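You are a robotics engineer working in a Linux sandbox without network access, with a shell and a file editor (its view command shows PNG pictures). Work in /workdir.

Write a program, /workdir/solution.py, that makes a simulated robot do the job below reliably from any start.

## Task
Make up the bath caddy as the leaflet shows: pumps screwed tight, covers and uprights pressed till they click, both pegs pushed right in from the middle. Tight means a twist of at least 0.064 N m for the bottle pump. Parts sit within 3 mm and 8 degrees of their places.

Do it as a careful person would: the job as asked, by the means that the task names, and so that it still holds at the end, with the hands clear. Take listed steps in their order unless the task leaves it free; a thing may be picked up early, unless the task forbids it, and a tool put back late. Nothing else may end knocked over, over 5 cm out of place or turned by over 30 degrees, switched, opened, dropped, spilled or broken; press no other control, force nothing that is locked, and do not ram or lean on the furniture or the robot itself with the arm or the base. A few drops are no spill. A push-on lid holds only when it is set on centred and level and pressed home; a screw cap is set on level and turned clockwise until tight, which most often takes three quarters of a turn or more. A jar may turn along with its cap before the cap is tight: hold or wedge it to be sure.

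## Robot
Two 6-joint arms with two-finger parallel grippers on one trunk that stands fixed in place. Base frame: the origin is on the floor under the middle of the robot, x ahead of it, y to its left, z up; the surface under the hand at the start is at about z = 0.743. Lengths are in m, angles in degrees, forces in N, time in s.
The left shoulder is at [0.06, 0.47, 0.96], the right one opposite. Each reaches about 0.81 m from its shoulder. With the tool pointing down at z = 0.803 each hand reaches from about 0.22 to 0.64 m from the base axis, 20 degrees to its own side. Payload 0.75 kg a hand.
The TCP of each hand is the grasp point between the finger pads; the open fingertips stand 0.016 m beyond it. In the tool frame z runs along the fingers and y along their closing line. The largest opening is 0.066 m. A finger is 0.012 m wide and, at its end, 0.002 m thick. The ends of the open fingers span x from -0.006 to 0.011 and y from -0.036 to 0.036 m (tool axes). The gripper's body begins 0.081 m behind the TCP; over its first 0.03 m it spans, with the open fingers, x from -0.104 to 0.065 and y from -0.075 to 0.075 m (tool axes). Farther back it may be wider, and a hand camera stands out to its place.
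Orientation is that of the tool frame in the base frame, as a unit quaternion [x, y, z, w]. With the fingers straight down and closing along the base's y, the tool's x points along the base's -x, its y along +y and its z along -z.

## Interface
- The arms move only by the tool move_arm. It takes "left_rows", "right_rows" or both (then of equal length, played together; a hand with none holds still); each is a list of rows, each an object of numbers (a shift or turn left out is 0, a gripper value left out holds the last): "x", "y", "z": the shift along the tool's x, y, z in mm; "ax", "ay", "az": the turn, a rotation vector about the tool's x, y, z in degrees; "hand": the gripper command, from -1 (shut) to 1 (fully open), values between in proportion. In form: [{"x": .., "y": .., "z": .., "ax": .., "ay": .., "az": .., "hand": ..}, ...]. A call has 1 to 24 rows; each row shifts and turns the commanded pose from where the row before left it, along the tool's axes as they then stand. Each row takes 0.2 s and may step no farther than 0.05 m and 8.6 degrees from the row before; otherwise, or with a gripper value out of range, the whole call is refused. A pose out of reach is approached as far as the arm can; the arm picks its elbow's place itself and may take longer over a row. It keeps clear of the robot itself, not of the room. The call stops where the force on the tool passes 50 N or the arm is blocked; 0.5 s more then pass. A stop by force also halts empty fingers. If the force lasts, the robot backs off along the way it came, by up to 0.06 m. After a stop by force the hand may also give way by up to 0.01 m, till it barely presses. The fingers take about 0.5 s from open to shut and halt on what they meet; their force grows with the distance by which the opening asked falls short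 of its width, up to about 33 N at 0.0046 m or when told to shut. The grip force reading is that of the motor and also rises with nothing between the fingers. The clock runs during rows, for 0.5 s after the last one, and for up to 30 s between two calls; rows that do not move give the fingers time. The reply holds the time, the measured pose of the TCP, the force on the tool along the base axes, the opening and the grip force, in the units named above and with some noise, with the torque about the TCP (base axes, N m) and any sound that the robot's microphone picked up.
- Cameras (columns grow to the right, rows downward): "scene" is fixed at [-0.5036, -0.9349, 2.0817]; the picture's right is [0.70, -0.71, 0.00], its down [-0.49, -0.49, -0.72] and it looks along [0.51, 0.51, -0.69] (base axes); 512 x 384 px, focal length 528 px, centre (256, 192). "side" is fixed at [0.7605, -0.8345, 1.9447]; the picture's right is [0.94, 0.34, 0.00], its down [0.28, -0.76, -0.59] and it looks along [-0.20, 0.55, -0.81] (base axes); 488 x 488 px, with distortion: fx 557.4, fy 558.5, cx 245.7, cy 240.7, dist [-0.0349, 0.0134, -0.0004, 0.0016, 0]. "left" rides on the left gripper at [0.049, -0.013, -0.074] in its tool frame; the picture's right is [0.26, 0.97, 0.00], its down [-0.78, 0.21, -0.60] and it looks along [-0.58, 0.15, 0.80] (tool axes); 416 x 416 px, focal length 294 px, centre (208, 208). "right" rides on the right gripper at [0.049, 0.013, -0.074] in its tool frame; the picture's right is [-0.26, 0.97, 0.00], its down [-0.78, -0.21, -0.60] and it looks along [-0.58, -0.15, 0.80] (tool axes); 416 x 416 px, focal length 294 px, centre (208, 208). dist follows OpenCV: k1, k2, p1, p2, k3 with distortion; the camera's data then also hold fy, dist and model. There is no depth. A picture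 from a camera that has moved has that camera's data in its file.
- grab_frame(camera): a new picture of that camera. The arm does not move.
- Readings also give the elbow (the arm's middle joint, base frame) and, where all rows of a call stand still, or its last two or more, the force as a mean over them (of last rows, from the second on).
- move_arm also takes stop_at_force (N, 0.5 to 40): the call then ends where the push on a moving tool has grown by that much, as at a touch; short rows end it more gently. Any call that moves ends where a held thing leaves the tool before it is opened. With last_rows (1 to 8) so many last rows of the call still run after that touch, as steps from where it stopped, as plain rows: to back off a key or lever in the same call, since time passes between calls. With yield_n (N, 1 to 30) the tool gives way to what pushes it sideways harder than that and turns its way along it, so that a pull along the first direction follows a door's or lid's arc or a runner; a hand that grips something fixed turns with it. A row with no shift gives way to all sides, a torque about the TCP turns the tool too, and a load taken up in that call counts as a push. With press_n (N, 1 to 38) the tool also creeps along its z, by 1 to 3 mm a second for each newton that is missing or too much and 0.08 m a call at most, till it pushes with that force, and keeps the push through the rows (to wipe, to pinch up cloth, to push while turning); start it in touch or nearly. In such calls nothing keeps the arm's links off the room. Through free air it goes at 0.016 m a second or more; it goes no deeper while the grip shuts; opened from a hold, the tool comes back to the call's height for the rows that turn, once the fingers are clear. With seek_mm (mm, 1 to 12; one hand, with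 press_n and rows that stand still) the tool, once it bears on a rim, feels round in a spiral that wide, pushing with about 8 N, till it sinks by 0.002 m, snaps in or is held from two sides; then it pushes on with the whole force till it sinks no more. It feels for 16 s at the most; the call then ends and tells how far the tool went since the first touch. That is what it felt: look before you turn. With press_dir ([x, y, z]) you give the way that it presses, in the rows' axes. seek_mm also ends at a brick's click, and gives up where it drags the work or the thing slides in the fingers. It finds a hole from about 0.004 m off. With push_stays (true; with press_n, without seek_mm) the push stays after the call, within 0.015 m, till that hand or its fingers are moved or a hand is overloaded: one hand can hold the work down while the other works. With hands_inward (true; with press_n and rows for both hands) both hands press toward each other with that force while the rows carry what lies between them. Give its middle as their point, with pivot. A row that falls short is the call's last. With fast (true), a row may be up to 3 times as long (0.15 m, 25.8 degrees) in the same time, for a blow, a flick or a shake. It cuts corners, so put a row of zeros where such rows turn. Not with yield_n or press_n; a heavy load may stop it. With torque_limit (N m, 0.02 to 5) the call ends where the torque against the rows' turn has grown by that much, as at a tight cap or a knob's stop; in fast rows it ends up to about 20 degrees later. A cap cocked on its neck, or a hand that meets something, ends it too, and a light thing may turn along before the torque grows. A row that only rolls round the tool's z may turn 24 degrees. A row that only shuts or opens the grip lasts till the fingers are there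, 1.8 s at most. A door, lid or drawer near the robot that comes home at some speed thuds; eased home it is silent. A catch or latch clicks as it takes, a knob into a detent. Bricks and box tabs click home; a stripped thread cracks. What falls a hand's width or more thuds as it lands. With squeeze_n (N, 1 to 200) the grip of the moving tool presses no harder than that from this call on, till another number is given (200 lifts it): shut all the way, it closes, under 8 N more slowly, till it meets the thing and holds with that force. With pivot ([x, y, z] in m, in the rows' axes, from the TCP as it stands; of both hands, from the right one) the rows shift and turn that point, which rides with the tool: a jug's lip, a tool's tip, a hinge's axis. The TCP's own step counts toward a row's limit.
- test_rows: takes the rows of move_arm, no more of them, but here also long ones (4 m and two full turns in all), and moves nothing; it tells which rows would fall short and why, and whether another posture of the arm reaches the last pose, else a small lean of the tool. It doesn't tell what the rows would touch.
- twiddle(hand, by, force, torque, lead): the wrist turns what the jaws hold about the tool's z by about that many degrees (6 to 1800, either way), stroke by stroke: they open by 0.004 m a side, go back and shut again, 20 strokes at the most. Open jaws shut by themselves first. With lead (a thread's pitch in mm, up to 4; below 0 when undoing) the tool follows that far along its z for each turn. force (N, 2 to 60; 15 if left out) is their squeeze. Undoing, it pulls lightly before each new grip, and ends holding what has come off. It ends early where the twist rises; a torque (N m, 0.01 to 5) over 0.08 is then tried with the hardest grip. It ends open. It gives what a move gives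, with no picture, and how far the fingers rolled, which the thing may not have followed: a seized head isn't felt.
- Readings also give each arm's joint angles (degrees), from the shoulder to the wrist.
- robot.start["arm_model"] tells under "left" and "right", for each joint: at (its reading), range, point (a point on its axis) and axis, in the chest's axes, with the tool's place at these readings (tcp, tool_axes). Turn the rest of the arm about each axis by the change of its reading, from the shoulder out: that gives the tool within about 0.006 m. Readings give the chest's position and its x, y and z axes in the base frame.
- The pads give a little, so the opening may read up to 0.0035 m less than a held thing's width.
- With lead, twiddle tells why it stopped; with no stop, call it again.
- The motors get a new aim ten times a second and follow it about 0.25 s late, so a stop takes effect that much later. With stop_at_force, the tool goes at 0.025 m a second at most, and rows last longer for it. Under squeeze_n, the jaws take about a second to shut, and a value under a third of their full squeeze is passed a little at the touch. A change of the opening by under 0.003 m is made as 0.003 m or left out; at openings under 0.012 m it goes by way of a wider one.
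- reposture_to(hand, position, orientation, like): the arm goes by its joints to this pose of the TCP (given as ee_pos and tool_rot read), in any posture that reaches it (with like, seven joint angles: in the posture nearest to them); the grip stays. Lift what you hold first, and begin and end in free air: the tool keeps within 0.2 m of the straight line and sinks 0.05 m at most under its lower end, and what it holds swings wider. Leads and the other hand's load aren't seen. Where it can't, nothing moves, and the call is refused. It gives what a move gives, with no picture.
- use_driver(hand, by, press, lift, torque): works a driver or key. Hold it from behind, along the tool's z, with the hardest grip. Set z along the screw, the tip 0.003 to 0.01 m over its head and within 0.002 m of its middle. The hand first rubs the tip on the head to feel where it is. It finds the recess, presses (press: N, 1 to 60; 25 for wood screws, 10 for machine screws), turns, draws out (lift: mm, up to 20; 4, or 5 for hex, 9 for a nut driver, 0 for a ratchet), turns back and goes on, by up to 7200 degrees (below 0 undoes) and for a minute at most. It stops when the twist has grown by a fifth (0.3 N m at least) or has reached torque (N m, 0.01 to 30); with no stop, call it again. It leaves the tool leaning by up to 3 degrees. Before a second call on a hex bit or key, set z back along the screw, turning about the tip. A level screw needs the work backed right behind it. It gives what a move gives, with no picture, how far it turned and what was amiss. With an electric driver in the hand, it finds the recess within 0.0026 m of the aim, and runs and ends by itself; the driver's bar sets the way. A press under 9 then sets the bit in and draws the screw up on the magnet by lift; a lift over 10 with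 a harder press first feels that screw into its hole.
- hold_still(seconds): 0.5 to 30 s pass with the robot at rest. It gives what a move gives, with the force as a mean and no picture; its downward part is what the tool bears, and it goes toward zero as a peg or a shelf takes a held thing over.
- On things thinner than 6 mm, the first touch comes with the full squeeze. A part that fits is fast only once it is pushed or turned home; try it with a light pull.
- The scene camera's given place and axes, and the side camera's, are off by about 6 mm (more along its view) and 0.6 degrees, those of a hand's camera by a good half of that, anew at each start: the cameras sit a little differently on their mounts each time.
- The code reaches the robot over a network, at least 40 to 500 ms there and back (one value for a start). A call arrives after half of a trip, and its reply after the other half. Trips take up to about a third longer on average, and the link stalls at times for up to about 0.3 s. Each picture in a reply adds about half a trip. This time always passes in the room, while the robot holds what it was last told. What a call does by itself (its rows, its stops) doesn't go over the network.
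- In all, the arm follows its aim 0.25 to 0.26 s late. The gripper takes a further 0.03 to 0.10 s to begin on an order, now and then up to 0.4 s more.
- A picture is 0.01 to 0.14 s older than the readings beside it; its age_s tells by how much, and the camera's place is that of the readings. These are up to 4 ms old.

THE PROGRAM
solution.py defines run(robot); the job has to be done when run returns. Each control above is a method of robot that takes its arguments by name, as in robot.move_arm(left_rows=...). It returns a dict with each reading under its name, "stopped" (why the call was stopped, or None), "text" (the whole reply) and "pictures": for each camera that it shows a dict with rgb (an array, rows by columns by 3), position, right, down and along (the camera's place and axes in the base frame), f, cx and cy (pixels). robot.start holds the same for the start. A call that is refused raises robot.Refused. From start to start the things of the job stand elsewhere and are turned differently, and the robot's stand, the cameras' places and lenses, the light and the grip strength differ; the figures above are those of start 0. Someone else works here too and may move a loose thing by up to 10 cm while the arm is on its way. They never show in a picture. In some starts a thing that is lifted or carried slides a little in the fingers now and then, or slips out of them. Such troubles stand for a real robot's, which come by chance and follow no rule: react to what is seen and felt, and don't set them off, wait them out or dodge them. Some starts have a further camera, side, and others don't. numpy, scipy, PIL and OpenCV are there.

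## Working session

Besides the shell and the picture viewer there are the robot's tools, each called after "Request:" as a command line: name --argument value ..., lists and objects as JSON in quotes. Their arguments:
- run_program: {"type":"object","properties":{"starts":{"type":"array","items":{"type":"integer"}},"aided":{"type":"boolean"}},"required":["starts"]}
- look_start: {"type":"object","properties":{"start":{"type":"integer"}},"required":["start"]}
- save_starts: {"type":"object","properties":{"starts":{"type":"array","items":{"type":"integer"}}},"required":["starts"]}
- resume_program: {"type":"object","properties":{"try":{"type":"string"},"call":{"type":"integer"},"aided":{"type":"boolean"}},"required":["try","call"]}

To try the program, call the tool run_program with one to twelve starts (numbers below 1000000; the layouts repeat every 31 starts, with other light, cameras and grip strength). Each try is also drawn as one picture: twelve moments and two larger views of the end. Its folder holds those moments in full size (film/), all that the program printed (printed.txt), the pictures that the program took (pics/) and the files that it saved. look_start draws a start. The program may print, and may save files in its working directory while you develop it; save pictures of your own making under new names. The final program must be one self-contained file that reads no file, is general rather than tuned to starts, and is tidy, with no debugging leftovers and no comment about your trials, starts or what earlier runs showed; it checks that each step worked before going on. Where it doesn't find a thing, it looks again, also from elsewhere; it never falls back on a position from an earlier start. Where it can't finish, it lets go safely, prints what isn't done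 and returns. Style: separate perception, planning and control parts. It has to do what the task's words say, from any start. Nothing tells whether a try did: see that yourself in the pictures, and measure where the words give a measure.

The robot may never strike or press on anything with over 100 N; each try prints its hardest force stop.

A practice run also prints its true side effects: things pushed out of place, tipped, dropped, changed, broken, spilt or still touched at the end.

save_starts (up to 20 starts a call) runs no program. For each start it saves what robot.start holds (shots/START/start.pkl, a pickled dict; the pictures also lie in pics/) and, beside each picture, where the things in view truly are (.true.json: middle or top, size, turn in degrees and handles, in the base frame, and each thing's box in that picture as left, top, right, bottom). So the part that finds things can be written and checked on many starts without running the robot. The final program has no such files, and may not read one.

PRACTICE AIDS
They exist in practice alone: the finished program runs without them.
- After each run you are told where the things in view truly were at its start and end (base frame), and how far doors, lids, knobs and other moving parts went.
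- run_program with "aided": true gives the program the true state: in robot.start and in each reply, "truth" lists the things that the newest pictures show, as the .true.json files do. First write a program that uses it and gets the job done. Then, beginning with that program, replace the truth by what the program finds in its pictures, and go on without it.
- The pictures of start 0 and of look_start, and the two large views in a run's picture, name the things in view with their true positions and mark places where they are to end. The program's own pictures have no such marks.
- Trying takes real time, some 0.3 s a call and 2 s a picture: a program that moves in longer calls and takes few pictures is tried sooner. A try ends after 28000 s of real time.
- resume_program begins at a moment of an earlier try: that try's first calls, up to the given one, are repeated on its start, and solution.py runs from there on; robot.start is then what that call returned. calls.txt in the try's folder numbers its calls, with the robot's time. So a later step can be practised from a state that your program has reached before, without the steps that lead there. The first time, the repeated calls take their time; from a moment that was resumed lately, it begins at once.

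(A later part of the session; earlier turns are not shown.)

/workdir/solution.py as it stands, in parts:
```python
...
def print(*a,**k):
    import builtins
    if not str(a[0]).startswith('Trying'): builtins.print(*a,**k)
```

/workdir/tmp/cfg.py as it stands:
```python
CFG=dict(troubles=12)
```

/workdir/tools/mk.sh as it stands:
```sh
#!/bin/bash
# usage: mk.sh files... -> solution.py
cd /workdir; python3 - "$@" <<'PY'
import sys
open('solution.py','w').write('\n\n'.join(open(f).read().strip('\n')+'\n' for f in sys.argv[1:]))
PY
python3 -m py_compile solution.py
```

```bash
cd /workdir; cat /tmp/bash_jobs.1000/bf2172047775/rc; wc tmp/plans.txt; grep -c STUCK tmp/plans.txt; grep -n -i "STUCK\|Traceback\|Error" tmp/plans.txt | head -30; wc -l src/*.py
```

```text
0 0 0 tmp/plans.txt
0
    28 src/00_header.py
    86 src/10_geometry.py
   185 src/20_kinematics.py
   111 src/30_shapes.py
   213 src/35_parts.py
   248 src/40_views.py
   112 src/42_calibrate.py
   237 src/44_detect.py
   193 src/48_world.py
   126 src/50_paths.py
   356 src/54_grasps.py
   108 src/56_pushes.py
   184 src/60_arm.py
   117 src/70_hands.py
   339 src/80_handling.py
   195 src/90_task.py
  2838 totalcat: /tmp/bash_jobs.1000/bf2172047775/rc: No such file or directory
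```

```bash
cd /workdir; ps aux | grep python | head; cat tools/plans; cat tmp/surveys.txt | tr '\n' ' '; cat src/90_task.py
```

```text
agent    10313  0.0  0.0   3528  2356 ?        S    13:18   0:00 xargs -P2 -n1 python exp/plan.py
agent    10500  0.0  0.0   4320  2704 ?        S    13:28   0:00 grep python
#!/bin/bash
cd /workdir; export OMP_NUM_THREADS=1; printf "%s\n" "$@" | xargs -P2 -n1 python exp/plan.py 2>&1 | sed -E 's/ (tok|soa|bot|pum|cov|upr|han|peg):[LR][0-9]+(\/[0-9]+)?( |$)/ /g; s/ (tok|soa|bot|pum|cov|upr|han|peg):[LR][0-9]+(\/[0-9]+)?( |$)/ /g' | cut -c1-260
011_start0 011_start1 011_start2 011_start3 011_start4 011_start5 011_start6 011_start7 011_start8 011_start9 011_start10 028_start11 028_start12 028_start13 028_start14 028_start15 028_start16 032_start17 032_start18 032_start19 032_start20 032_start21 032_start22 036_start23 036_start24 036_start25 036_start26 036_start27 036_start28 037_start29 037_start30 037_start37 037_start49 037_start50 037_start54 # ======================================================================================================
# The task
# ======================================================================================================

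TRIES, MOST_PUSHES = 8, 12
AWKWARD = 7                 # the cost of a hold that is used only if no better one can be brought about


class Job(Handler):
    """Follows the leaflet step by step, and recovers when a step goes wrong."""

    def __init__(self, robot, world):
        super().__init__(robot, world)
        self.setbacks = (Trouble, robot.Refused)
        self.finished, self.pushes = set(), Counter()
        self.under_way = None       # the part that was last moved toward a place

    def persist(self, tries, action, *arguments):
        """Try an action until it says that it is done; returns whether it came to that."""
        for _ in range(tries):
            try:
                self.tidy_up()
                if action(*arguments):
                    return True
            except self.setbacks as setback:
                print(f"Trying again: {setback}.")
                dev("TROUBLE", setback) #DEV
        return False

    def tidy_up(self):
        """Get the hands empty and clear, and the scene known."""
        world = self.world
        for arm in self.arms.values():
            if arm.lost:
                world.lose(arm.lost)
                arm.lost = None
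            self.back_out(arm)
            if arm.load:
                self.put_down(arm, plan_unloading(world, arm))
                world.doubts.append(thing.middle)
        self.clear_doubts()

    def get_bearings(self):
        if self.world.mat: return True #DEV
        self.survey()
        base = self.world.base
        base.pose = max(base.pose @ turn("z", [0, 180]), key=lambda pose: pose[0, 0] - pose[1, 0])
        return True

    def carry_out(self, move, place=None):
        """Pick a thing up and put it in its place, or else down on the table; returns the arm if it was placed."""
        thing, take = move.thing, move.take
        dev("MOVE", thing.kind.name, take.hand, take.grasp, "final" if move.final else "via", "cost", take.cost, move.cost, "at", thing.middle / MM, "tilt", angle_between(take.tool[:3, 2], -UP), "q", take.posture.round()) #DEV
        self.world.failures[thing.kind, take.hand, take.grasp] += 1
        arm, placing = self.pick(thing, take), place and move.final
        if placing:
            self.insert(arm, place)
        else:
            self.put_down(arm, move.destination)
        self.world.failures[thing.kind, take.hand, take.grasp] -= 1
        return arm if placing else None

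    def clear_away(self, things, coming):
        """Move one of the things to a spot that the coming ones leave free."""
        move = next(filter(None, (plan_clearing(self.world, thing, coming) for thing in things)), None)
        if move:
            self.carry_out(move)
        return bool(move)

    def station_base(self):
        """One move toward having the base where the hands can do everything at it; True once it is there."""
        world, base = self.world, self.world.base
        stations, takes = stations_for_base(world), takes_of(world, base) or takes_of(world, base, skewed=True)
        for pose, blockers in stations:
            if np.array_equal(pose, base.pose):
                return True
            leaves = holds(world, base.kind, pose, TABLE_RISE)
            if best_pair(takes, leaves)[0] < least_cost(takes) + 4:
                if not blockers:
                    cost, take, _ = best_pair(takes, leaves)
                    self.carry_out(Move(base, take, pose, cost, False))
                    return False
                if self.clear_away(blockers, [Thing(base.kind, pose)]):
                    return False
        raise Trouble("there is no room for the base within reach")

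    def fetch_early(self):
        """One move toward having no part where the filled caddy would hem it in; True once there is none."""
        world = self.world
        return not any(self.draw_in([thing]) or self.clear_away([thing], world.parts_before(thing))
                       for thing in world.loose if will_be_hemmed_in(world, thing))

    def plan_filling(self, place):
        """The best move that brings some loose part toward a place, or None."""
        world = self.world
        for skewed in (False, True):
            choices = {thing: takes_of(world, thing, skewed) for thing in world.spares(place)}
            order = {thing: least_cost(takes) - 9 * (thing is self.under_way) for thing, takes in choices.items()}
            if place.part == "upright":         # a standing upright may bar the way to the other one
                order = {thing: order[thing] - 100 * reach_to(thing.middle) for thing in order}
            for thing, takes in sorted(choices.items(), key=lambda choice: order[choice[0]]):
                move = takes and plan_move(world, thing, takes, world.landing(place), place.rise(world.scale))
                if move:
                    return move
        return None

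    def draw_in(self, things, bearable=AWKWARD):
        """Push one of the things toward the open if taking it where it lies costs more than is bearable."""
        world = self.world
        for thing in things:
            if least_cost(takes_of(world, thing)) > bearable and self.pushes[thing.kind] < MOST_PUSHES:
                push = plan_push(world, thing)
                if push:
                    self.pushes[thing.kind] += 1
                    self.push(thing, push)
                    return True
        return False

    def make_way(self, place):
        """Clear away something that keeps the fingers from a place or from a part for it."""
        world = self.world
        for thing in world.spares(place):
            for found in (holds(world, thing.kind, thing.pose, pick_rise(thing)),
                          holds(world, thing.kind, world.landing(place), place.rise(world.scale)),
                          skewed_holds(world, thing, pick_rise(thing))):
                if self.clear_away(*in_the_way(world, thing, found)):
                    return True
        return False

    def fill(self, place):
        """One move toward having the right part in a place; True once it is there."""
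        world = self.world
        if world.occupant(place):
            return True
        while self.draw_in(world.spares(place)):
            self.tidy_up()
        move = self.plan_filling(place)
        if (not move or move.take.cost > AWKWARD) and self.make_way(place):
            return False
        if not move:
            if world.lacking(KINDS[place.part]):
                self.search()
            elif not self.draw_in(world.spares(place), 0):
                world.doubts += [thing.middle for thing in world.spares(place)]
                dev("TROUBLE", "no plan") #DEV
            return False
        thing = self.under_way = move.thing
        clicks = self.arms[move.take.hand].clicks
        arm = self.carry_out(move, place)
        if not arm:
            return False
        thing.rest = Rest(firm=False)
        if not self.inspect(arm, thing, place, place.slack):
            raise Trouble(f"the {place} does not sit right")
        thing.place = place
        if not place.fastening or (place.fastening == "press" and arm.clicks > clicks):
            self.finished.add(place)
        return True

    def complete(self, place):
        """Fill a place and fasten its part; True once both are done."""
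        if self.fill(place) and place not in self.finished:
            fasten = {"screw": self.screw_tight, "press": self.press_home, "squeeze": self.squeeze_home}[place.fastening]
            if not fasten(self.world.occupant(place)):
                raise Trouble(f"the {place} is not fast yet")
            self.finished.add(place)
        return place in self.finished

    def make_up_caddy(self):
        if not self.persist(3, self.get_bearings):
            return
        checkpoint(self, "survey") #DEV
        if len(self.world.caddy) == 1:
            self.persist(12, self.station_base)
            self.persist(TRIES, self.fetch_early)
        for step in LEAFLET:
            for place in step * 2:
                if place not in self.finished:
                    checkpoint(self, place) #DEV
                    self.persist(TRIES, self.complete, place)
            if not self.finished.issuperset(step):
                return

    def withdraw(self):
        for arm in self.arms.values():
            self.park(arm)
        return True


def run(robot):
    job = Job(robot, World(robot.start))
    job.make_up_caddy()
    job.persist(4, job.withdraw)
    undone = [str(place) for step in LEAFLET for place in step if place not in job.finished]
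    print("Not done: " + ", ".join(undone) + "." if undone else "The caddy is made up.")
```

```bash
cd /workdir; cat src/80_handling.py
```

```text
# ======================================================================================================
# Control: handling the parts
# ======================================================================================================

IN_HAND = np.r_[np.array([2, 0.3, 2]) * MM, np.radians([0.4, 4, 0.4])]     # how a thing can shift between the pads
PECKS = [(0, 0), (0, 0), (0, 0), (0, 1.2), (0, -1.2), (1.2, 0), (-1.2, 0)]  # millimetres off the aim, try by try
THREAD_LEAD = 3.5
RUNNING_TORQUE, TIGHT_TORQUE, STALL_TORQUE = 0.06, 0.12, 0.42
HOLDING_FORCE = 8           # on a pump, so that the caddy does not turn with it


def misfit(thing, pose):
    """By how many millimetres and degrees a thing is off a pose."""
    apart = np.linalg.norm(thing.middle - carry(pose, thing.shape.middle)) / MM
    relative = inverse(pose) @ thing.pose
    spin = wrap(heading(relative[:, 0]), thing.kind.period) if thing.kind.period else 0.0
    return apart, np.hypot(angle_between(relative[:3, 2], UP), spin)


def sits_at(thing, pose):
    apart, turned = misfit(thing, pose)
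    return apart < 2.7 and turned < 6


def between_pads(load_pose, grasp):
    """The pose, near a load's, in which it lies flat and centred between the pads as its grasp has it."""
    offset = unscrew(shift(*-PAD) @ load_pose @ grasp @ shift(*PAD))
    return about(PAD, screw(offset * [1, 0, 1, 0, 1, 0])) @ inverse(grasp)


class Handler(Workplace):
    """Takes things up, puts them down, and fits and fastens them in the caddy."""

    def approach(self, hold):
        arm = self.take_turn(hold.hand)
        self.travel(arm, hold.above, hold.opening)
        return arm

    def sight_thing(self, arm, thing):
        """Fit a thing to a view from just above it, and make sure that it is still where it was."""
        world, view, before = self.world, self.look(arm), thing.pose
        spread = leeway(4, 0.7, spin=6) if thing.rest.firm else leeway(4, 1, 2, 6)
        track([thing], [view], world.others(thing), spread, leeway(4, spin=5), 0.55)
        support = fit_lengthwise(thing, [view], world.others(thing), spread)
        dev("sight", thing.kind.name, support, misfit(thing, before)) #DEV
        if support < 0.35:
            thing.pose = before
            world.doubts.append(thing.middle)
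        world.note_changes(view)
        if world.doubts or misfit(thing, before)[0] > 6 or misfit(thing, before)[1] > 9:
            raise Trouble(f"things have moved at the {thing.kind.name}")
        return thing.pose @ inverse(before)

    def sight_load(self, arm, view, scatter=2):
        """Fit the load's pose in the fingers to their own camera's view; returns its support."""
        thing, frame = arm.load, arm.tool @ shift(*PAD)
        before = thing.pose = arm.tool @ between_pads(arm.load_pose, arm.grasp)
        support = track([thing], [view], self.world.others(thing), IN_HAND, IN_HAND * scatter, 0.6, frame)
        dev("load", support, unscrew(shift(*-PAD) @ inverse(arm.tool) @ thing.pose @ inverse(arm.load_pose) @ shift(*PAD)) * MD, "op", arm.opening / MM) #DEV
        if support < 0.3:
            thing.pose = before
        arm.load_pose = inverse(arm.tool) @ thing.pose
        return support

    def sight_caddy(self, views, place):
        """Fit the caddy, and the parts that a place lies on, to the views; False if they show too little of it."""
        world = self.world
        if not world.shows(views, place):
            dev("unshown", world.shown) #DEV
            return False
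        before = world.base.pose #DEV
        if not world.refit_caddy(views):
            dev("caddy", world.base.score, world.shown) #DEV
            world.doubts.append(world.base.middle)
            raise Trouble("the caddy is not where it was")
        dev("caddy", world.base.score, world.shown, pose_gap(before, world.base.pose) * MD) #DEV
        for view in views:
            world.align(view)
        for host in world.hosts(place):
            before = host.middle #DEV
            world.refit_seated(host, views)
            dev("host", (host.middle - before) / MM) #DEV
        return True

    def watch(self, arm, place):
        """Have the other hand look from the side at how the load stands to its place."""
        world, thing, onlooker = self.world, arm.load, self.arms[OTHER[arm.hand]]
        before = inverse(world.landing(place)) @ thing.pose #DEV
        with world.supposing([solid("gripper", *finger_solids(arm.opening), *BODY_SOLIDS, pose=arm.tool)]):
            views = self.look_at(onlooker, thing, place, 3)
            self.park(onlooker)
            if self.sight_caddy(views, place):
                spread = IN_HAND + leeway(1, 1, 0.1, 0.1)
                track([thing], views, world.others(thing), spread, spread, 0.6, arm.tool @ shift(*PAD))
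                thing.score = fit_lengthwise(thing, views, world.others(thing), leeway(3, 1, 0.3, 0.3))
                if thing.score > 0.4:
                    arm.load_pose = inverse(arm.tool) @ thing.pose
                change = inverse(arm.tool) @ thing.pose @ inverse(world.landing(place) @ before) @ arm.tool #DEV
                dev("watch", thing.score, unscrew(shift(*-PAD) @ change @ shift(*PAD)) * MD, "foot", pose_gap(before, inverse(world.landing(place)) @ thing.pose) * MD) #DEV

    def pick(self, thing, hold):
        """Take a thing and lift it; returns the arm that has it."""
        arm = self.approach(hold)
        goal = self.sight_thing(arm, thing) @ hold.tool
        for stage in shift(*np.outer(hold.way_up, (0.72, 0.36, 0))) @ goal:
            arm.glide(stage, pace=12.0)
            if arm.tool[2, 3] - stage[2, 3] > 5 * MM:
                dev("met", pose_gap(stage, arm.tool) * MD, pose_gap(goal, arm.tool) * MD) #DEV
                raise Trouble(f"the fingers have met something at the {thing.kind.name}")
        dev("down", pose_gap(goal, arm.tool) * MD, "op", arm.opening / MM, hold.opening / MM) #DEV
        arm.settle(goal, PAD, 1.6 * MM, 2)
        arm.jaws(0, thing.kind.squeeze)
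        dev("shut", pose_gap(goal, arm.tool) * MD, "op", arm.opening / MM, hold.width / MM) #DEV
        tools, widths, _ = grasps(thing.kind, self.world.scale)
        if arm.shut:
            self.world.doubts.append(thing.middle)
            raise Trouble(f"the fingers have missed the {thing.kind.name}")
        grasp = arm.grasp = tools[hold.grasp]
        pose = min(alike(thing.kind, thing.pose), key=lambda pose: np.linalg.norm(pose_gap(pose @ grasp, goal)[3:]))
        arm.load, arm.load_pose = thing, between_pads(inverse(arm.tool) @ pose, grasp)
        self.lift(arm, hold)
        square = abs(arm.opening + MM - widths[hold.grasp]) < 2.5 * MM
        if self.sight_load(arm, self.look(arm), 2 if square else 5) < 0.5 and not square:
            raise Trouble(f"the {thing.kind.name} is askew in the fingers")
        return arm

    def lift(self, arm, hold):
        """Lift the load, but let go of it if a light pull does not move it."""
        thing, sidestep = arm.load, plan_sidestep(self.world, arm)
        start = shift(*sidestep) @ arm.tool
        if sidestep.any():
            dev("SIDESTEP", sidestep / MM) #DEV
            arm.glide(*shift(z=3 * MM) @ [arm.tool, start], pace=8.0, free=False)
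        arm.glide(shift(*0.02 * unit(hold.way_up)) @ start, free=False)
        dev("lift", pose_gap(start, arm.tool) * MD) #DEV
        if arm.tool[2, 3] - start[2, 3] < 7 * MM and thing is not self.world.base:
            self.release(arm, hold)
            self.world.doubts.append(thing.middle)
            raise Trouble(f"the {thing.kind.name} does not come up")
        arm.glide(shift(*hold.way_up) @ start)

    def release(self, arm, hold):
        """Let go of the load where it is, and rise clear of it."""
        arm.relax()
        arm.load = None
        arm.jaws(max(hold.opening, arm.opening + 5 * MM))
        arm.glide(shift(*hold.way_up) @ arm.tool)

    def put_down(self, arm, pose):
        """Leave the load on the table at a pose."""
        thing, leave = arm.load, plan_leave(self.world, arm, [pose], TABLE_RISE)
        destination = leave.tool @ arm.load_pose
        self.travel(arm, leave.above)
        self.sight_load(arm, self.look(arm))
        goal = destination @ inverse(arm.load_pose)
        arm.glide(shift(z=0.03) @ goal, shift(z=-1.5 * MM) @ goal, pace=10.0, free=False)
        dev("put", pose_gap(goal, arm.tool) * MD) #DEV
        self.release(arm, leave)
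        thing.pose = shift(*(thing.pose - destination)[:2, 3]) @ destination
        thing.rest = min(thing.kind.rests, key=lambda rest: abs(rest.attitude[2, 2] - destination[2, 2]))

    def push(self, thing, push):
        """Push or drag a thing over the mat with the fingertips."""
        dev("PUSH", thing.kind.name, push.hand, "cost", push.cost, "tilt", angle_between(push.tools[0, :3, 2], -UP), "at", thing.middle / MM, heading(thing.pose[:3, 2]), "to", carry(push.outcome, thing.shape.middle) / MM, heading(push.outcome[:3, 2])) #DEV
        arm = self.approach(push)
        tools = self.sight_thing(arm, thing) @ push.tools
        self.world.doubts.append(thing.middle)
        for stretch in (tools[:1], tools[1:]):
            arm.glide(*stretch, pace=6.0, free=False)
            dev("pushed", pose_gap(stretch[-1], arm.tool) * MD) #DEV
        thing.pose = push.outcome
        arm.relax()
        arm.glide(shift(z=0.04) @ arm.tool)

    def hover(self, arm, goal):
        arm.glide(goal, pace=8.0)
        arm.settle(goal, carry(arm.load_pose, arm.load.shape.corners), 0.9 * MM)
        dev("over", pose_gap(goal @ arm.load_pose, arm.load.pose) * MD) #DEV

    def sinks_past(self, arm, goal, gate):
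        arm.glide(shift(z=gate - 10 * MM) @ goal, pace=6.0, free=False)
        dev("gate", gate / MM, pose_gap(goal @ arm.load_pose, arm.load.pose) * MD) #DEV
        return arm.tool[2, 3] - goal[2, 3] < gate - 5 * MM

    def rubs_in(self, arm, goal, gate):
        """Rub the load lightly round on the rim that bars it; returns whether it has dropped in."""
        height = arm.tool[2, 3] - goal[2, 3] - 2.5 * MM
        spiral = (turn("z", np.linspace(0, 900, 31)) @ shift(np.linspace(2, 5.5, 31) * MM, 0, height))[:, :3, 3]
        arm.follow(posture(arm.hand, shift(*spiral.T) @ goal), pace=4.0, free=False)
        dev("rubbed") #DEV
        return self.sinks_past(arm, goal, gate)

    def lower_through(self, arm, goal, gates):
        """Lower the load to the goal through openings at those heights; returns the height of one that bars it."""
        for passed, gate in zip((None, *gates), gates):
            self.hover(arm, shift(z=gate + 5 * MM) @ goal)
            if passed and arm.tool[2, 3] - goal[2, 3] > gate + 8.5 * MM:    # it has only slid up between the pads
                return passed
            if not (self.sinks_past(arm, goal, gate) or (gate == gates[-1] and self.rubs_in(arm, goal, gate))):
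                return gate
        arm.glide(shift(z=-3 * MM) @ goal, pace=6.0, free=False)
        dev("bottom", pose_gap(goal @ arm.load_pose, arm.load.pose) * MD) #DEV
        return None

    def slide_in(self, arm, goal, way):
        """Set the load down at the goal, and slide it a way from there."""
        self.hover(arm, shift(z=5 * MM) @ goal)
        arm.glide(shift(z=0.5 * MM) @ goal, pace=6.0, free=False)
        dev("landed", pose_gap(goal @ arm.load_pose, arm.load.pose) * MD) #DEV
        arm.glide(shift(*way - 0.5 * MM * UP) @ goal, pace=4.0, free=False)
        dev("slid", 1.0, pose_gap(goal @ arm.load_pose, arm.load.pose) * MD) #DEV

    def insert(self, arm, place):
        """Bring the load into its place and let go of it there."""
        world, thing, size = self.world, arm.load, MM * self.world.scale
        leave = plan_leave(world, arm, [world.landing(place)], place.rise(world.scale))
        facing = inverse(world.landing(place)) @ leave.tool @ arm.load_pose
        gates = [gate * size for gate in place.gates]
        self.travel(arm, leave.above)
        view = self.look(arm)
        sure = self.sight_load(arm, view) > 0.5 and self.sight_caddy([view], place) and not place.short
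        for attempt, (x, y) in enumerate(PECKS):
            if attempt or not sure:
                self.watch(arm, place)
            goal, barred = world.landing(place) @ shift(x * MM, y * MM) @ facing @ inverse(arm.load_pose), None
            if place.short:
                self.slide_in(arm, goal, 0.8 * (world.seat(place) - world.landing(place))[:3, 3])
            else:
                barred = self.lower_through(arm, goal, gates)
            if not barred:
                self.release(arm, leave)
                return
            arm.glide(shift(z=barred + 8 * MM) @ goal, pace=8.0)
            gates = [gate for gate in gates if gate <= barred]
            if thing.kind.name == "cover" and len(gates) == len(place.gates):
                arm.load_pose = inverse(arm.tool) @ end_for_end(thing)
                arm.grasp = inverse(arm.load_pose)
                raise Trouble("the cover is upside down")
        raise Trouble(f"the {place} does not go in")

    def inspect(self, arm, thing, place, slack=0.0):
        """Whether a thing is seen to sit in a place, or to be short of that by no more than the slack."""
        world, others, views = self.world, self.world.others(thing), [self.look(arm)]
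        shown = self.sight_caddy(views, place)
        thing.pose = world.nearest_seat(place, thing.pose, slack)
        support = shown and fit_things([thing], views, others, leeway(1.5, 1, 2, 2))
        dev("inspect", support, misfit(thing, world.nearest_seat(place, thing.pose, slack)), (inverse(world.seat(place)) @ thing.pose)[:3, 3] / MM) #DEV
        if support < 0.55 or not sits_at(thing, world.nearest_seat(place, thing.pose, slack)):
            views = self.look_at(arm, thing, place, 3)
            self.sight_caddy(views, place)
            support = track([thing], views, others, leeway(3, 3, 5, 5), leeway(6, 8, 8, 8), 0.6)
            dev("inspect more", support, misfit(thing, world.nearest_seat(place, thing.pose, slack)), (inverse(world.seat(place)) @ thing.pose)[:3, 3] / MM) #DEV
            if support < 0.35:
                world.lose(thing)
                raise Trouble(f"the {thing.kind.name} is not where it was put")
        seat = world.nearest_seat(place, thing.pose, slack)
        if not sits_at(thing, seat):
            return False
        thing.pose = seat
        world.refit_seated(thing, views)
        return True

    def press_home(self, thing, forces=(10, 17, 24, 31, 38)):
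        """Press a thing down with the fingertips, harder and harder till it clicks; returns whether it did."""
        hold = plan_press(self.world, thing)
        on_thing = inverse(thing.pose) @ hold.tool
        arm = self.approach(hold)
        self.sight_caddy([self.look(arm)], thing.place)
        goal, clicks = thing.pose @ on_thing, arm.clicks
        arm.glide(shift(z=5 * MM) @ goal, pace=10.0)
        arm.settle(shift(z=5 * MM) @ goal, PAD, 1.4 * MM, 2)
        arm.glide(shift(z=-2 * MM) @ goal, pace=4.0, free=False)
        for force in forces:
            if arm.clicks > clicks or np.linalg.norm((arm.tool - goal)[:3, 3]) > 6 * MM:
                break
            arm.bear_down(goal, force)
            dev("press", force, pose_gap(goal, arm.tool) * MD, arm.reply[arm.hand + "_force"]) #DEV
        arm.relax()
        arm.glide(shift(*hold.way_up) @ arm.tool)
        return self.inspect(arm, thing, thing.place) and arm.clicks > clicks

    def twist(self, arm, sweep, pace, torque):
        """Bear down on what the fingers hold and turn it clockwise; returns whether it resisted with that torque."""
        width, count = arm.opening, int(np.ceil(sweep / 54))
        arm.bear_down(arm.tool, HOLDING_FORCE)
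        resisted = any(arm.roll(sweep / count, pace, THREAD_LEAD, torque_limit=torque)
                       or arm.torque > STALL_TORQUE or abs(arm.opening - width) > 0.6 * MM for _ in range(count))
        dev("twist", arm.torque, arm.reply[arm.hand + "_force"], (arm.opening - width) / MM) #DEV
        arm.relax()
        return resisted

    def screw_tight(self, pump):
        """Turn a pump stroke by stroke till it is tight; returns whether it then sits on its bottle."""
        world = self.world
        arm = self.approach(plan_stroke(world, pump)[0])
        views = [self.look(arm)]
        self.sight_caddy(views, pump.place)
        fit_things([pump], views, world.others(pump), leeway(1.5, 0.5))
        hold, sweep = plan_stroke(world, pump)
        grip, lowest = hold.tool, hold.tool[2, 3] - (pump.pose - world.seat(pump.place))[2, 3]
        turned, snug, tight = 0.0, False, False
        arm.glide(shift(z=0.04) @ grip, grip, pace=12.0)
        for _ in range(12):
            arm.settle(grip, np.zeros(3), MM)
            arm.jaws(0)
            roll, gripped = arm.motors[5], abs(arm.opening - hold.width) < 3 * MM
            dev("grip", pose_gap(grip, arm.tool) * MD, arm.opening / MM) #DEV
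            if gripped and snug:
                snug = tight = self.twist(arm, 36, 3, TIGHT_TORQUE)
            elif gripped:
                snug = self.twist(arm, sweep, 8, RUNNING_TORQUE)
            stroke = arm.motors[5] - roll
            turned += stroke
            dev("stroke", stroke, turned, snug, tight, pose_gap(grip, arm.tool)[:3] / MM, arm.opening / MM) #DEV
            arm.jaws(hold.opening)
            if tight or turned > 1300 or not gripped:
                break
            grip = shift(z=max(-THREAD_LEAD * MM * stroke / 360, lowest - grip[2, 3])) @ grip
            arm.roll(-stroke, 22)
        arm.glide(shift(*hold.way_up) @ arm.tool)
        return self.inspect(arm, pump, pump.place) and tight

    def squeeze_home(self, peg):
        """Squeeze a peg right into its upright; returns whether its head then touches the tenon."""
        world = self.world
        hold = plan_squeeze(world, peg)
        on_peg = inverse(peg.pose) @ hold.tool
        arm = self.approach(hold)
        self.sight_caddy([self.look(arm)], peg.place)
        goal = peg.pose @ on_peg
        arm.glide(shift(z=0.02) @ goal, goal, pace=8.0)
        arm.settle(goal, PAD, MM)
        arm.jaws(0)
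        gap = arm.opening - 33.4 * MM * world.scale
        dev("squeezed", pose_gap(goal, arm.tool) * MD, gap / MM) #DEV
        arm.jaws(hold.opening)
        arm.glide(shift(*hold.way_up) @ arm.tool)
        peg.pose = world.seat(peg.place) @ shift(-max(gap, 0.0))
        return self.inspect(arm, peg, peg.place) and abs(gap + MM) < 2 * MM
```

```bash
cd /workdir; sleep 100; cat /tmp/bash_jobs.1000/bf2172047775/rc; cut -c1-220 tmp/plans.txt
```

```text
cat: /tmp/bash_jobs.1000/bf2172047775/rc: No such file or directory
```

```bash
cd /workdir; cat src/70_hands.py src/56_pushes.py
```

```text
# ======================================================================================================
# Control: both arms among the things
# ======================================================================================================

PARKED = {hand: posture(hand, shift(0.29, 0.49 * SIDE[hand], 1.07) @ TOOL_DOWN) for hand in HANDS}
UNEXPLORED = solid("unexplored", block((230, 1000), 1600, (0, 935)))
LEAFLET_ZONE = solid("leaflet zone", np.vstack([block((590, 1200), 800, (0, 740)), block((830, 1200), 800, (0, 1340))]))


class Workplace:
    """The two arms and the world: moving about and looking."""

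    def __init__(self, robot, world):
        self.world = world
        self.arms = {hand: Arm(robot, hand, world.calibration[hand]) for hand in HANDS}
        self.working = None

    def obstacles(self, arm):
        world = self.world
        unknown = [UNEXPLORED] * bool(world.mat is None or world.doubts) + [LEAFLET_ZONE] * (not world.named("leaflet"))
        other = self.arms[OTHER[arm.hand]]
        return world.others(arm.load) + unknown + [TRUNK, room_for_arm(other.hand, other.posture)]

    def travel(self, arm, goal, opening=None):
        if not opening and np.abs(arm.posture - goal).max() < 3:
            return
        points = gripper_points(max(opening, arm.opening)) if opening else arm.outline()
        route = plan_route(self.world, arm.hand, arm.posture, goal, points, self.obstacles(arm))
        if route is None:
            raise Trouble(f"the {arm.hand} arm has no clear way")
        arm.follow(route[1:], opening=opening)

    def back_out(self, arm):
        """Lift the tool straight up until it is clear of everything."""
        tools = shift(z=np.arange(0, 0.13, 0.01)) @ arm.tool
        postures = posture(arm.hand, tools)
        count = max(1, int(np.cumprod(joint_margin(postures) > -5).sum()))
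        gaps = distance_to(self.world.others(arm.load), carry(tools[:count], arm.outline()), 0.012).min(1)
        if gaps.argmax():
            arm.glide(tools[gaps.argmax()], free=False)

    def park(self, arm):
        self.travel(arm, PARKED[arm.hand])

    def take_turn(self, hand):
        """The arm of that hand, with the other one out of its way."""
        self.park(self.arms[OTHER[hand]])
        if self.working != hand:
            self.working = hand
            self.arms[hand].anchor()
        return self.arms[hand]

    def look(self, arm):
        view = arm.look()
        return view.label(*self.world.colours[arm.hand]) if self.world.colours else view

    def tour(self, arm, postures):
        """Views from those of the postures that the arm can get to, and get away from again."""
        views, points = [], gripper_points(FULL_OPENING)
        for q in postures:
            if all(plan_route(self.world, arm.hand, q, end, points, self.obstacles(arm)) is not None
                   for end in (arm.posture, PARKED[arm.hand])):
                self.travel(arm, q, FULL_OPENING)
                views.append(self.look(arm))
        if not views:
            raise Trouble("there is no place to look from")
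        return views

    def look_round(self, arm, targets, count, distances, variety=0.0):
        """Views from above of some points on the table."""
        world = self.world
        postures = lookouts(world, arm.hand, targets, distances, 25, self.obstacles(arm))
        return self.tour(arm, plan_views(world, arm.hand, postures, targets, world.fixtures, count, arm.posture, variety))

    def look_at(self, arm, thing, place, count):
        """Views from several sides of a thing, and of the caddy round its place."""
        world = self.world
        own, near = (np.vstack([carry(part.pose, part.shape.points) for part in parts]) for parts in ([thing], world.caddy))
        near = near[np.argsort(Thing(thing.kind, world.seat(place)).distance(near))[:300]]
        targets = np.vstack([world.rng.choice(own, 40), world.rng.choice(near, 20)])
        postures = lookouts(world, arm.hand, targets, (0.15, 0.32), 10, self.obstacles(arm))[:250]
        return self.tour(arm, plan_views(world, arm.hand, postures, targets, world.things, count, arm.posture, 0.0))

    def look_over_half(self, hand, count):
        ground = self.world.ground(0.04) + 0.03 * UP
        return self.look_round(self.take_turn(hand), ground[ground[:, 1] * SIDE[hand] > 0], count, (0.24, 0.42), 0.1)

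    def survey(self):
        """Look over the table, calibrate both arms on the base, and find the kit."""
        world = self.world
        views, close_ups, sightings = [], [], []
        for hand in HANDS:
            views += self.look_over_half(hand, 13)
            sightings += [sight_base(view, world.table) for view in views[len(sightings):]]
            support, base = max(sightings, key=lambda sighting: sighting[0])
            targets = carry(base.pose if support > 0.5 else shift(0.48, 0, world.table), rim(0, 0, 0.2, 0.12, 0.028))
            close_ups += self.look_round(self.arms[hand], targets, 11, (0.26, 0.4), 1.0)
        self.views = views, close_ups #DEV
        if not calibrate_on_base(world, close_ups):
            raise Trouble("the base is not to be seen")
        world.take_stock(views + close_ups)

    def clear_doubts(self):
        """Look closely wherever the scene may have changed."""
        world = self.world
        while world.doubts:
            spot, ground = world.doubts[0], world.ground(0.03) + 0.03 * UP
            near = ground[np.argsort(np.linalg.norm(ground - spot, axis=1))[:55]]
            world.update(self.look_round(self.take_turn(nearer_hand(spot)), near, 7, (0.22, 0.36)), near)
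            world.doubts = [other for other in world.doubts if np.linalg.norm(other - spot) > 0.05]

    def search(self):
        """Look over the whole table again."""
        dev("TROUBLE", "search") #DEV
        views = [view for hand in HANDS for view in self.look_over_half(hand, 14)]
        self.world.update(views, self.world.ground(0.03))
        self.world.doubts += [thing.middle for thing in self.world.loose if thing.score < SURE]
# ======================================================================================================
# Planning: pushing a flat thing to where it can be taken
# ======================================================================================================

PUSH_OPENING = 5 * MM


@dataclass
class Push:
    hand: str
    above: np.ndarray       # the posture from which the tool comes down
    tools: np.ndarray       # its way from there
    outcome: np.ndarray     # the pose that the thing should then have
    cost: float
    opening: float = PUSH_OPENING


def pushing_tools(hand, spots):
    """Tool poses with the pads at some spots, leaning outward as far as the reach there needs."""
    outward = spots - shoulder(hand)
    lean = np.interp(np.linalg.norm(outward[:, :2], axis=1), (0.59, 0.68, 0.71, 0.73), (0, 26, 37, 49))
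    return shift(*spots.T) @ turn("z", heading(outward)) @ turn("y", -lean) @ TOOL_DOWN @ shift(*-PAD)


def strokes(thing):
    """Ways to move a lying thing: a spot for the pads, the way they push, the thing's poses as they do, and a cost."""
    along = thing.pose[:3, np.ptp(thing.shape.corners, axis=0).argmax()]
    frame = shift(*thing.middle[:2], thing.corners[:, 2].min()) @ turn("z", heading(along))
    length, width, height = carry(inverse(frame), thing.corners).max(0)
    level, shares = 9.5 * MM + 0.45 * min(height, 0.016), np.linspace(0, 1, 13)
    found = [((0, 0, height + 2 * MM), (0, 0, 0), shift(*np.outer(way, shares)), 5.0) for way in circle(0.24, 0, 8)]
    for end in (-length, length):
        inward, on_top = (-np.sign(end), 0, 0), (0.55 * end, 0, height + 2 * MM)
        found += [((end, 0, level), inward, shift(*np.outer(inward, 0.11 * shares)), 1.5),
                  (on_top, (0, 0, 0), shift(*np.outer(inward, -0.12 * shares)), 5.0)]
        for side in (-1, 1):
            turns = turn("z", -np.sign(end) * side * 72 * shares)
            pivoting = about(np.r_[-0.65 * end, 0, 0], turns)
            found += [((0.6 * end, width * side, level), (0, -side, 0), pivoting, 1.0),
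                      ((end, 0, level), inward, about(np.r_[-0.4 * end, 1.5 * length * side, 0], turns[:9]), 2.0),
                      (on_top, (0, 0, 0), pivoting, 4.5)]
    return [(carry(frame, spot), frame[:3, :3] @ way, frame @ motions @ inverse(frame) @ thing.pose, cost)
            for spot, way, motions, cost in found]


def pushes(world, thing, others):
    """The pushes, of several lengths, that a hand can give a thing; of the others, it may graze only the racks."""
    points, outline = gripper_points(PUSH_OPENING), thing.shape.skin
    racks = [other for other in others if other.kind.name in SLOTS]
    shaky = [other for other in others if other not in racks]
    for (spot, way, poses, cost), hand in itertools.product(strokes(thing), HANDS):
        if np.linalg.norm((spot - shoulder(hand))[:2]) > 0.75:
            continue
        run_up = spot - np.outer(np.arange(60, 0, -2) * MM, way)
        apart = thing.distance(carry(pushing_tools(hand, run_up), points)).min(1) > 0
        touch = run_up[np.argmin(apart)]
        tools = pushing_tools(hand, np.vstack([touch - 9 * MM * way, carry(poses @ inverse(thing.pose), touch)]))
        postures, above = posture(hand, tools), posture(hand, shift(z=0.04) @ tools[0])
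        count = int(np.cumprod(joint_margin(postures) > -2.5).sum())
        if count < 4 or joint_margin(above) < -2.5 or clearance(world, hand, above, points, others) < 2 * MM:
            continue
        body = carry(poses[:count - 1], outline)
        gaps = np.minimum(distance_to(shaky, body, 0.03), 0.01 - world.mat.distance(body)).min(1)
        free = clearance(world, hand, postures[:count], points, others) > MM
        free[1:] &= (gaps > min(gaps[0] - 2 * MM, 0)) & (distance_to(racks, body, 0).min(1) > -5 * MM)
        risks = 3 * np.maximum.accumulate((1 - gaps / 0.03) ** 2)
        for last in range(3, int(np.cumprod(free).sum()), 2):
            yield Push(hand, above, tools[:last + 1], poses[last - 1], cost + last / 25 + risks[last - 1] - risks[0])


def awkwardness(world, thing, pose):
    """What it would cost to take a thing at a pose, given that it may come to lie a little turned."""
    poses = about(carry(pose, thing.shape.middle), turn("z", [-8, 0, 8])) @ pose
    found = (best_of_each_grasp(world, holds(world, thing.kind, pose, TABLE_RISE), world.others(thing))
             for pose in poses)
    return np.mean([min(least_cost(some), 25) for some in found])


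def overreach(world, thing, pose):
    """By how much a forearm is too short to take a thing at a pose with some ease."""
    tools, _, _, costs = grasps_at(world, thing.kind, pose)
    wrists = carry(tools, -WRIST_TO_TCP * UP)
    lowest_elbow = link_frames("left", [0, 64, 0, 0, 0, 0])[2][:3, 3]
    spans = np.hypot(reach_to(wrists) - reach_to(lowest_elbow), wrists[:, 2] - lowest_elbow[2])
    return max(0.0, np.min(spans + 0.004 * costs, where=tools[:, 2, 2] < -0.75, initial=1) - FOREARM)


def plan_push(world, thing):
    """The first of up to five pushes that best make a flat thing easier to take; or None."""
    if thing.corners[:, 2].max() > world.table + 0.038 or not thing.kind.period:
        return None
    least, best = awkwardness(world, thing, thing.pose) - 1, None
    queue, met, order = [(0.0, 0, thing.pose, [])], set(), itertools.count(1)
    while queue and queue[0][0] + 1 < least and len(met) < 300:
        *_, pose, chain = heapq.heappop(queue)
        cell = tuple(np.round(carry(pose, thing.shape.corners[[0, -1]])[:, :2].ravel() / 0.014))
        if cell in met:
            continue
        met.add(cell)
        spent = sum(push.cost for push in chain)
        total = spent + awkwardness(world, thing, pose)
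        if total < least:
            least, best = total, chain[0]
            plan_push.chain = chain, total, len(met) #DEV
        for push in pushes(world, Thing(thing.kind, pose), world.others(thing)) if len(chain) < 5 else ():
            estimate = spent + push.cost + 70 * overreach(world, thing, push.outcome)
            heapq.heappush(queue, (estimate, next(order), push.outcome, chain + [push]))
    return best
```

```bash
cd /workdir; sleep 30; cat /tmp/bash_jobs.1000/bf2172047775/rc; cut -c1-220 tmp/plans.txt
```

```text
0
011_start1: sur [base]L15 bot:L15 pum:L17 pum:L34(4/7) cov:L45 upr:R15(4/13):R30 peg:R0 t26
011_start0: sur [base]R0 bot:L0 pum:L5:L31 pum:L30(6/12):L46 cov:L30 upr:R30(3/13):R15(2/12):R45 peg:R0 t31
011_start3: sur [base]R30 bot:L45(4/7) bot:L0:R30 bot:L30:R30 pum:L75(4/14):R48/180 pum:L15(3/9):L31 pum:L21(6/17):R46 cov:L0:R30 upr:R15(7/18):L30/20 peg:R30 t24
011_start2: sur [handle]R0 [base]R15 bot:L45 pum:L36 pum:L60(2/12):R34 pum:L22(4/7) cov:L0:R15 upr PUSH(upr 5) PUSH(upr 5) PUSH(upr 2):R30(1/11):R15/10 upr:L0(1/8):R30 t78
011_start4: sur [handle]R0 [orange soap]R0 [base]R30 bot:L0:R30 bot:L15:R15 pum:L45(2/9):R31 pum:L28(4/11):R31 cov:L0:R30 upr PUSH(upr 2) PUSH(upr 2):R60 peg:R15 t46
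011_start5: sur [base]R0 bot:L15 bot:L60(5/13):R30 bot:L30(1/9):R30 pum:L15(4/12):L46 pum:L44(6/19):R31 cov:L0(0/6):L30 upr:R30 t27
011_start6: sur [blue bottle]R0 [cover]L0 [base]R45 soa:R53(14/18) bot:L60(6/10) pum:L19(3/7) pum:L15(5/13):L46 pum:L14(8/18):L46 cov:L45 upr PUSH(upr 5) PUSH(upr 1) PUSH(upr 2) PUSH(upr 1):R45 upr:R15(3/12):R15 t38
011_start8: sur [black soap]R0 [base]L15 soa:R36(8/9) bot:L60(5/10) pum:L15:L31 pum:L29(0/6):L31 cov:L0 upr PUSH(upr 5) PUSH(upr 2):R15(2/12):R15 peg:R0(0/6):R30 t35
011_start7: sur [base]L15 PUSH(upr 5) PUSH(upr 1) bot:L0 pum:L7(1/6):L46 pum:L16(1/7):L31 cov:L30 upr:R15(3/12):R45 peg:R0 t57
011_start9: sur [base]L15 bot:L0 pum:L31 pum:L29(5/15):L46 cov:L45 upr:R30(5/15):R15 peg:R0 t26
011_start10: sur [base]L15 soa:R30(6/11) bot:L0 pum:L3 cov:L45 peg:R0 t29
028_start11: sur [pink bottle]L0 [black soap]R0 [base]R15 bot:L0 pum:L31 pum:L20(4/12):L46 cov:L47 peg:R30 t32
028_start12: sur [base]L15 bot:L15 pum:L1 cov:L15 upr:R30 peg:R0 t25
028_start14: sur [base]L15 bot:L15 bot:L45(3/7) pum:L31 cov:L15 upr PUSH(upr 2):L45 upr:R0(5/10) peg:R0:R30 t27
028_start13: sur [pink bottle]L0 [base]R0 bot:L15 bot:L30(3/10):R30 pum:L60(3/7) pum:R46(5/7) cov:L45(1/6):R15 upr:R30(2/12):R0 peg:R0 t34
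028_start16: sur [base]R0 bot:L0 pum:L44 pum:L15:L46 pum:L27(4/10):L46 cov:L0:L45 upr:R30(3/13):R15 peg:R0 t28
028_start15: sur [base]R15 soa:R45(2/6) bot [yellow bottle]R60(5/10) [upright]R60:R60(5/8) pum:L21(6/22):R34 pum:L29(4/11):L31 pum:L30(7/13):L46 cov:L0:R30 upr PUSH(upr 2):R15(2/6)/10 peg:R0 t38
032_start17: sur [handle]R0 [base]L45 soa:L45(4/8) bot:L15 pum STUCK cov:L15 upr PUSH(upr 5) PUSH(upr 2) PUSH(upr 5):R30 peg:R0:R30 t21
032_start18: sur [handle]R0 [orange soap]R0 [base]L0 bot:L15 pum:L48 pum:L12(3/12):L46 pum:L32(4/7) cov:L0:L45 upr:R48(7/8) t31
032_start20: sur [base]R15 bot:L30 bot:L45(1/8):R30 bot:L45(1/7):R30 pum [cover]L0:R25(7/14):R46 pum:L1(3/11):L46 pum:L31(6/14):R16 cov:L0:R15 cov:L0:R30 peg:R0 t47
032_start19: sur bot:L15 pum:L16 cov:L15 cov:L0:R30 upr PUSH(upr 5):R30(7/17):R45 upr !no plan upr !no plan t84
032_start21: sur [orange soap]R0 [base]L15 soa:R45(4/8) bot:L30 pum:L29(2/9):L46 pum:L30(4/10):L46 cov:L47 upr PUSH(upr 1) PUSH(upr 2) PUSH(upr 1):R15 peg:R15 t47
032_start22: sur [base]L15 [upright]L45(6/12) bot:L0 pum:L21 pum:L32(4/10):L46 pum:L9(3/11):L31 pum:L30(6/14):L46 cov:L0:L45 upr:L30 peg:R0:R15 t31
036_start24: sur [handle]R0 [base]L0 bot:L30 pum:L15 pum:L35(6/14):L46 cov:L0 upr:R15(1/9):R30 peg:R30 t33
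036_start23: sur [handle]R0 [base]L15 bot:L0 pum:L7:L31 pum:L15(1/6):L46 pum:L32(5/7) cov:L15 upr PUSH(upr 6) PUSH(upr 1):R30(2/13):R15(2/6) peg:R0(0/6):R30 t40
036_start26: sur [base]L30 bot:L0 pum:L1 pum:L20(4/10):L31 cov:L30 upr:R30(5/7) t24
036_start25: sur [base]L0 [upright]L30(6/11) soa:R41(11/14) bot:L0 pum:L16(5/12):L31 pum:L33(7/9) pum [cover]L0:L35(7/15):L46 cov:R21 upr:L0(2/6) peg:R15 t34
036_start27: sur [orange soap]R0 [base]L30 bot:L0 pum:L31 pum:L14(5/13):L46 cov:L0:L45 upr:R15 t29
036_start28: sur [handle]R0 [base]R15 bot:L45 bot:L15:R30 bot:L15:R15 pum:L6(2/8):R31 pum:L22(4/6) pum:L21(5/13):L16 cov:L45:R30 upr:L45(6/16):R30(4/14):L15/10 upr:L0(1/9):R45 t32
037_start29: sur [handle]R0 [base]R15 soa:R45(5/9) bot:L15:R15 bot:L45(4/7) bot:L15:R0 pum:L59(2/12):R31 pum:L29(4/10):L31 pum:L29(5/14):R16 cov:L0:R30 peg:R0 t29
037_start30: sur [handle]R0 [base]R45 soa [upright]R60:R45(4/7) bot:L45(4/8) bot:L45(4/7) pum:L6:L46 pum:L15(1/6):L46 cov:L15 han:R0 peg:R0:R15 t27
037_start37: sur [blue bottle]R0 [cover]L0 [base]R45 soa:R53(13/18) bot:L60(5/9) pum:L19(3/7) pum:L15(5/13):L46 pum:L17(10/20):L46 cov:L45 upr PUSH(upr 5) PUSH(upr 1) PUSH(upr 2):R45 upr:R15(1/9):R15 t32
037_start50: sur bot:L15 pum:L16 cov:L15 cov:L0:R30 upr:R15(2/12):R45 peg:R0 t28
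037_start54: sur [handle]R0 [base]L15 PUSH(upr 6) PUSH(upr 2) bot:L0 pum:L23 pum:L2:L46 pum:L34(5/8) cov:L15 upr:R30(2/13):R15 peg:R0(0/6):R30 t37
037_start49: sur [handle]R0 [base]L0 tok !no plan:R74(5/20) tok:L30(6/9) bot:L15 pum:L8 pum:L13(5/12):L31 pum [cover]L0 [cover]L0:L41(9/18):L31 cov:L30 upr !no plan upr:R60(6/16):L15 han !no plan han:R0(1/11):L30(4/6) pe
```

```bash
cd /workdir; export OMP_NUM_THREADS=1; tools/dev.sh 'dict(troubles=12)'; python -c "
import ast;ast.parse(open('solution.py').read());print('ok')"; cat tools/dev.sh
```

```text
ok
#!/bin/bash
# usage: dev.sh 'dict(resume=..., stop=[...], troubles=..)' [extra file]
cd /workdir; echo "CFG=${1:-dict()}" > tmp/cfg.py; tools/mk.sh src/*.py exp/state.py tmp/cfg.py exp/harness.py $2
```

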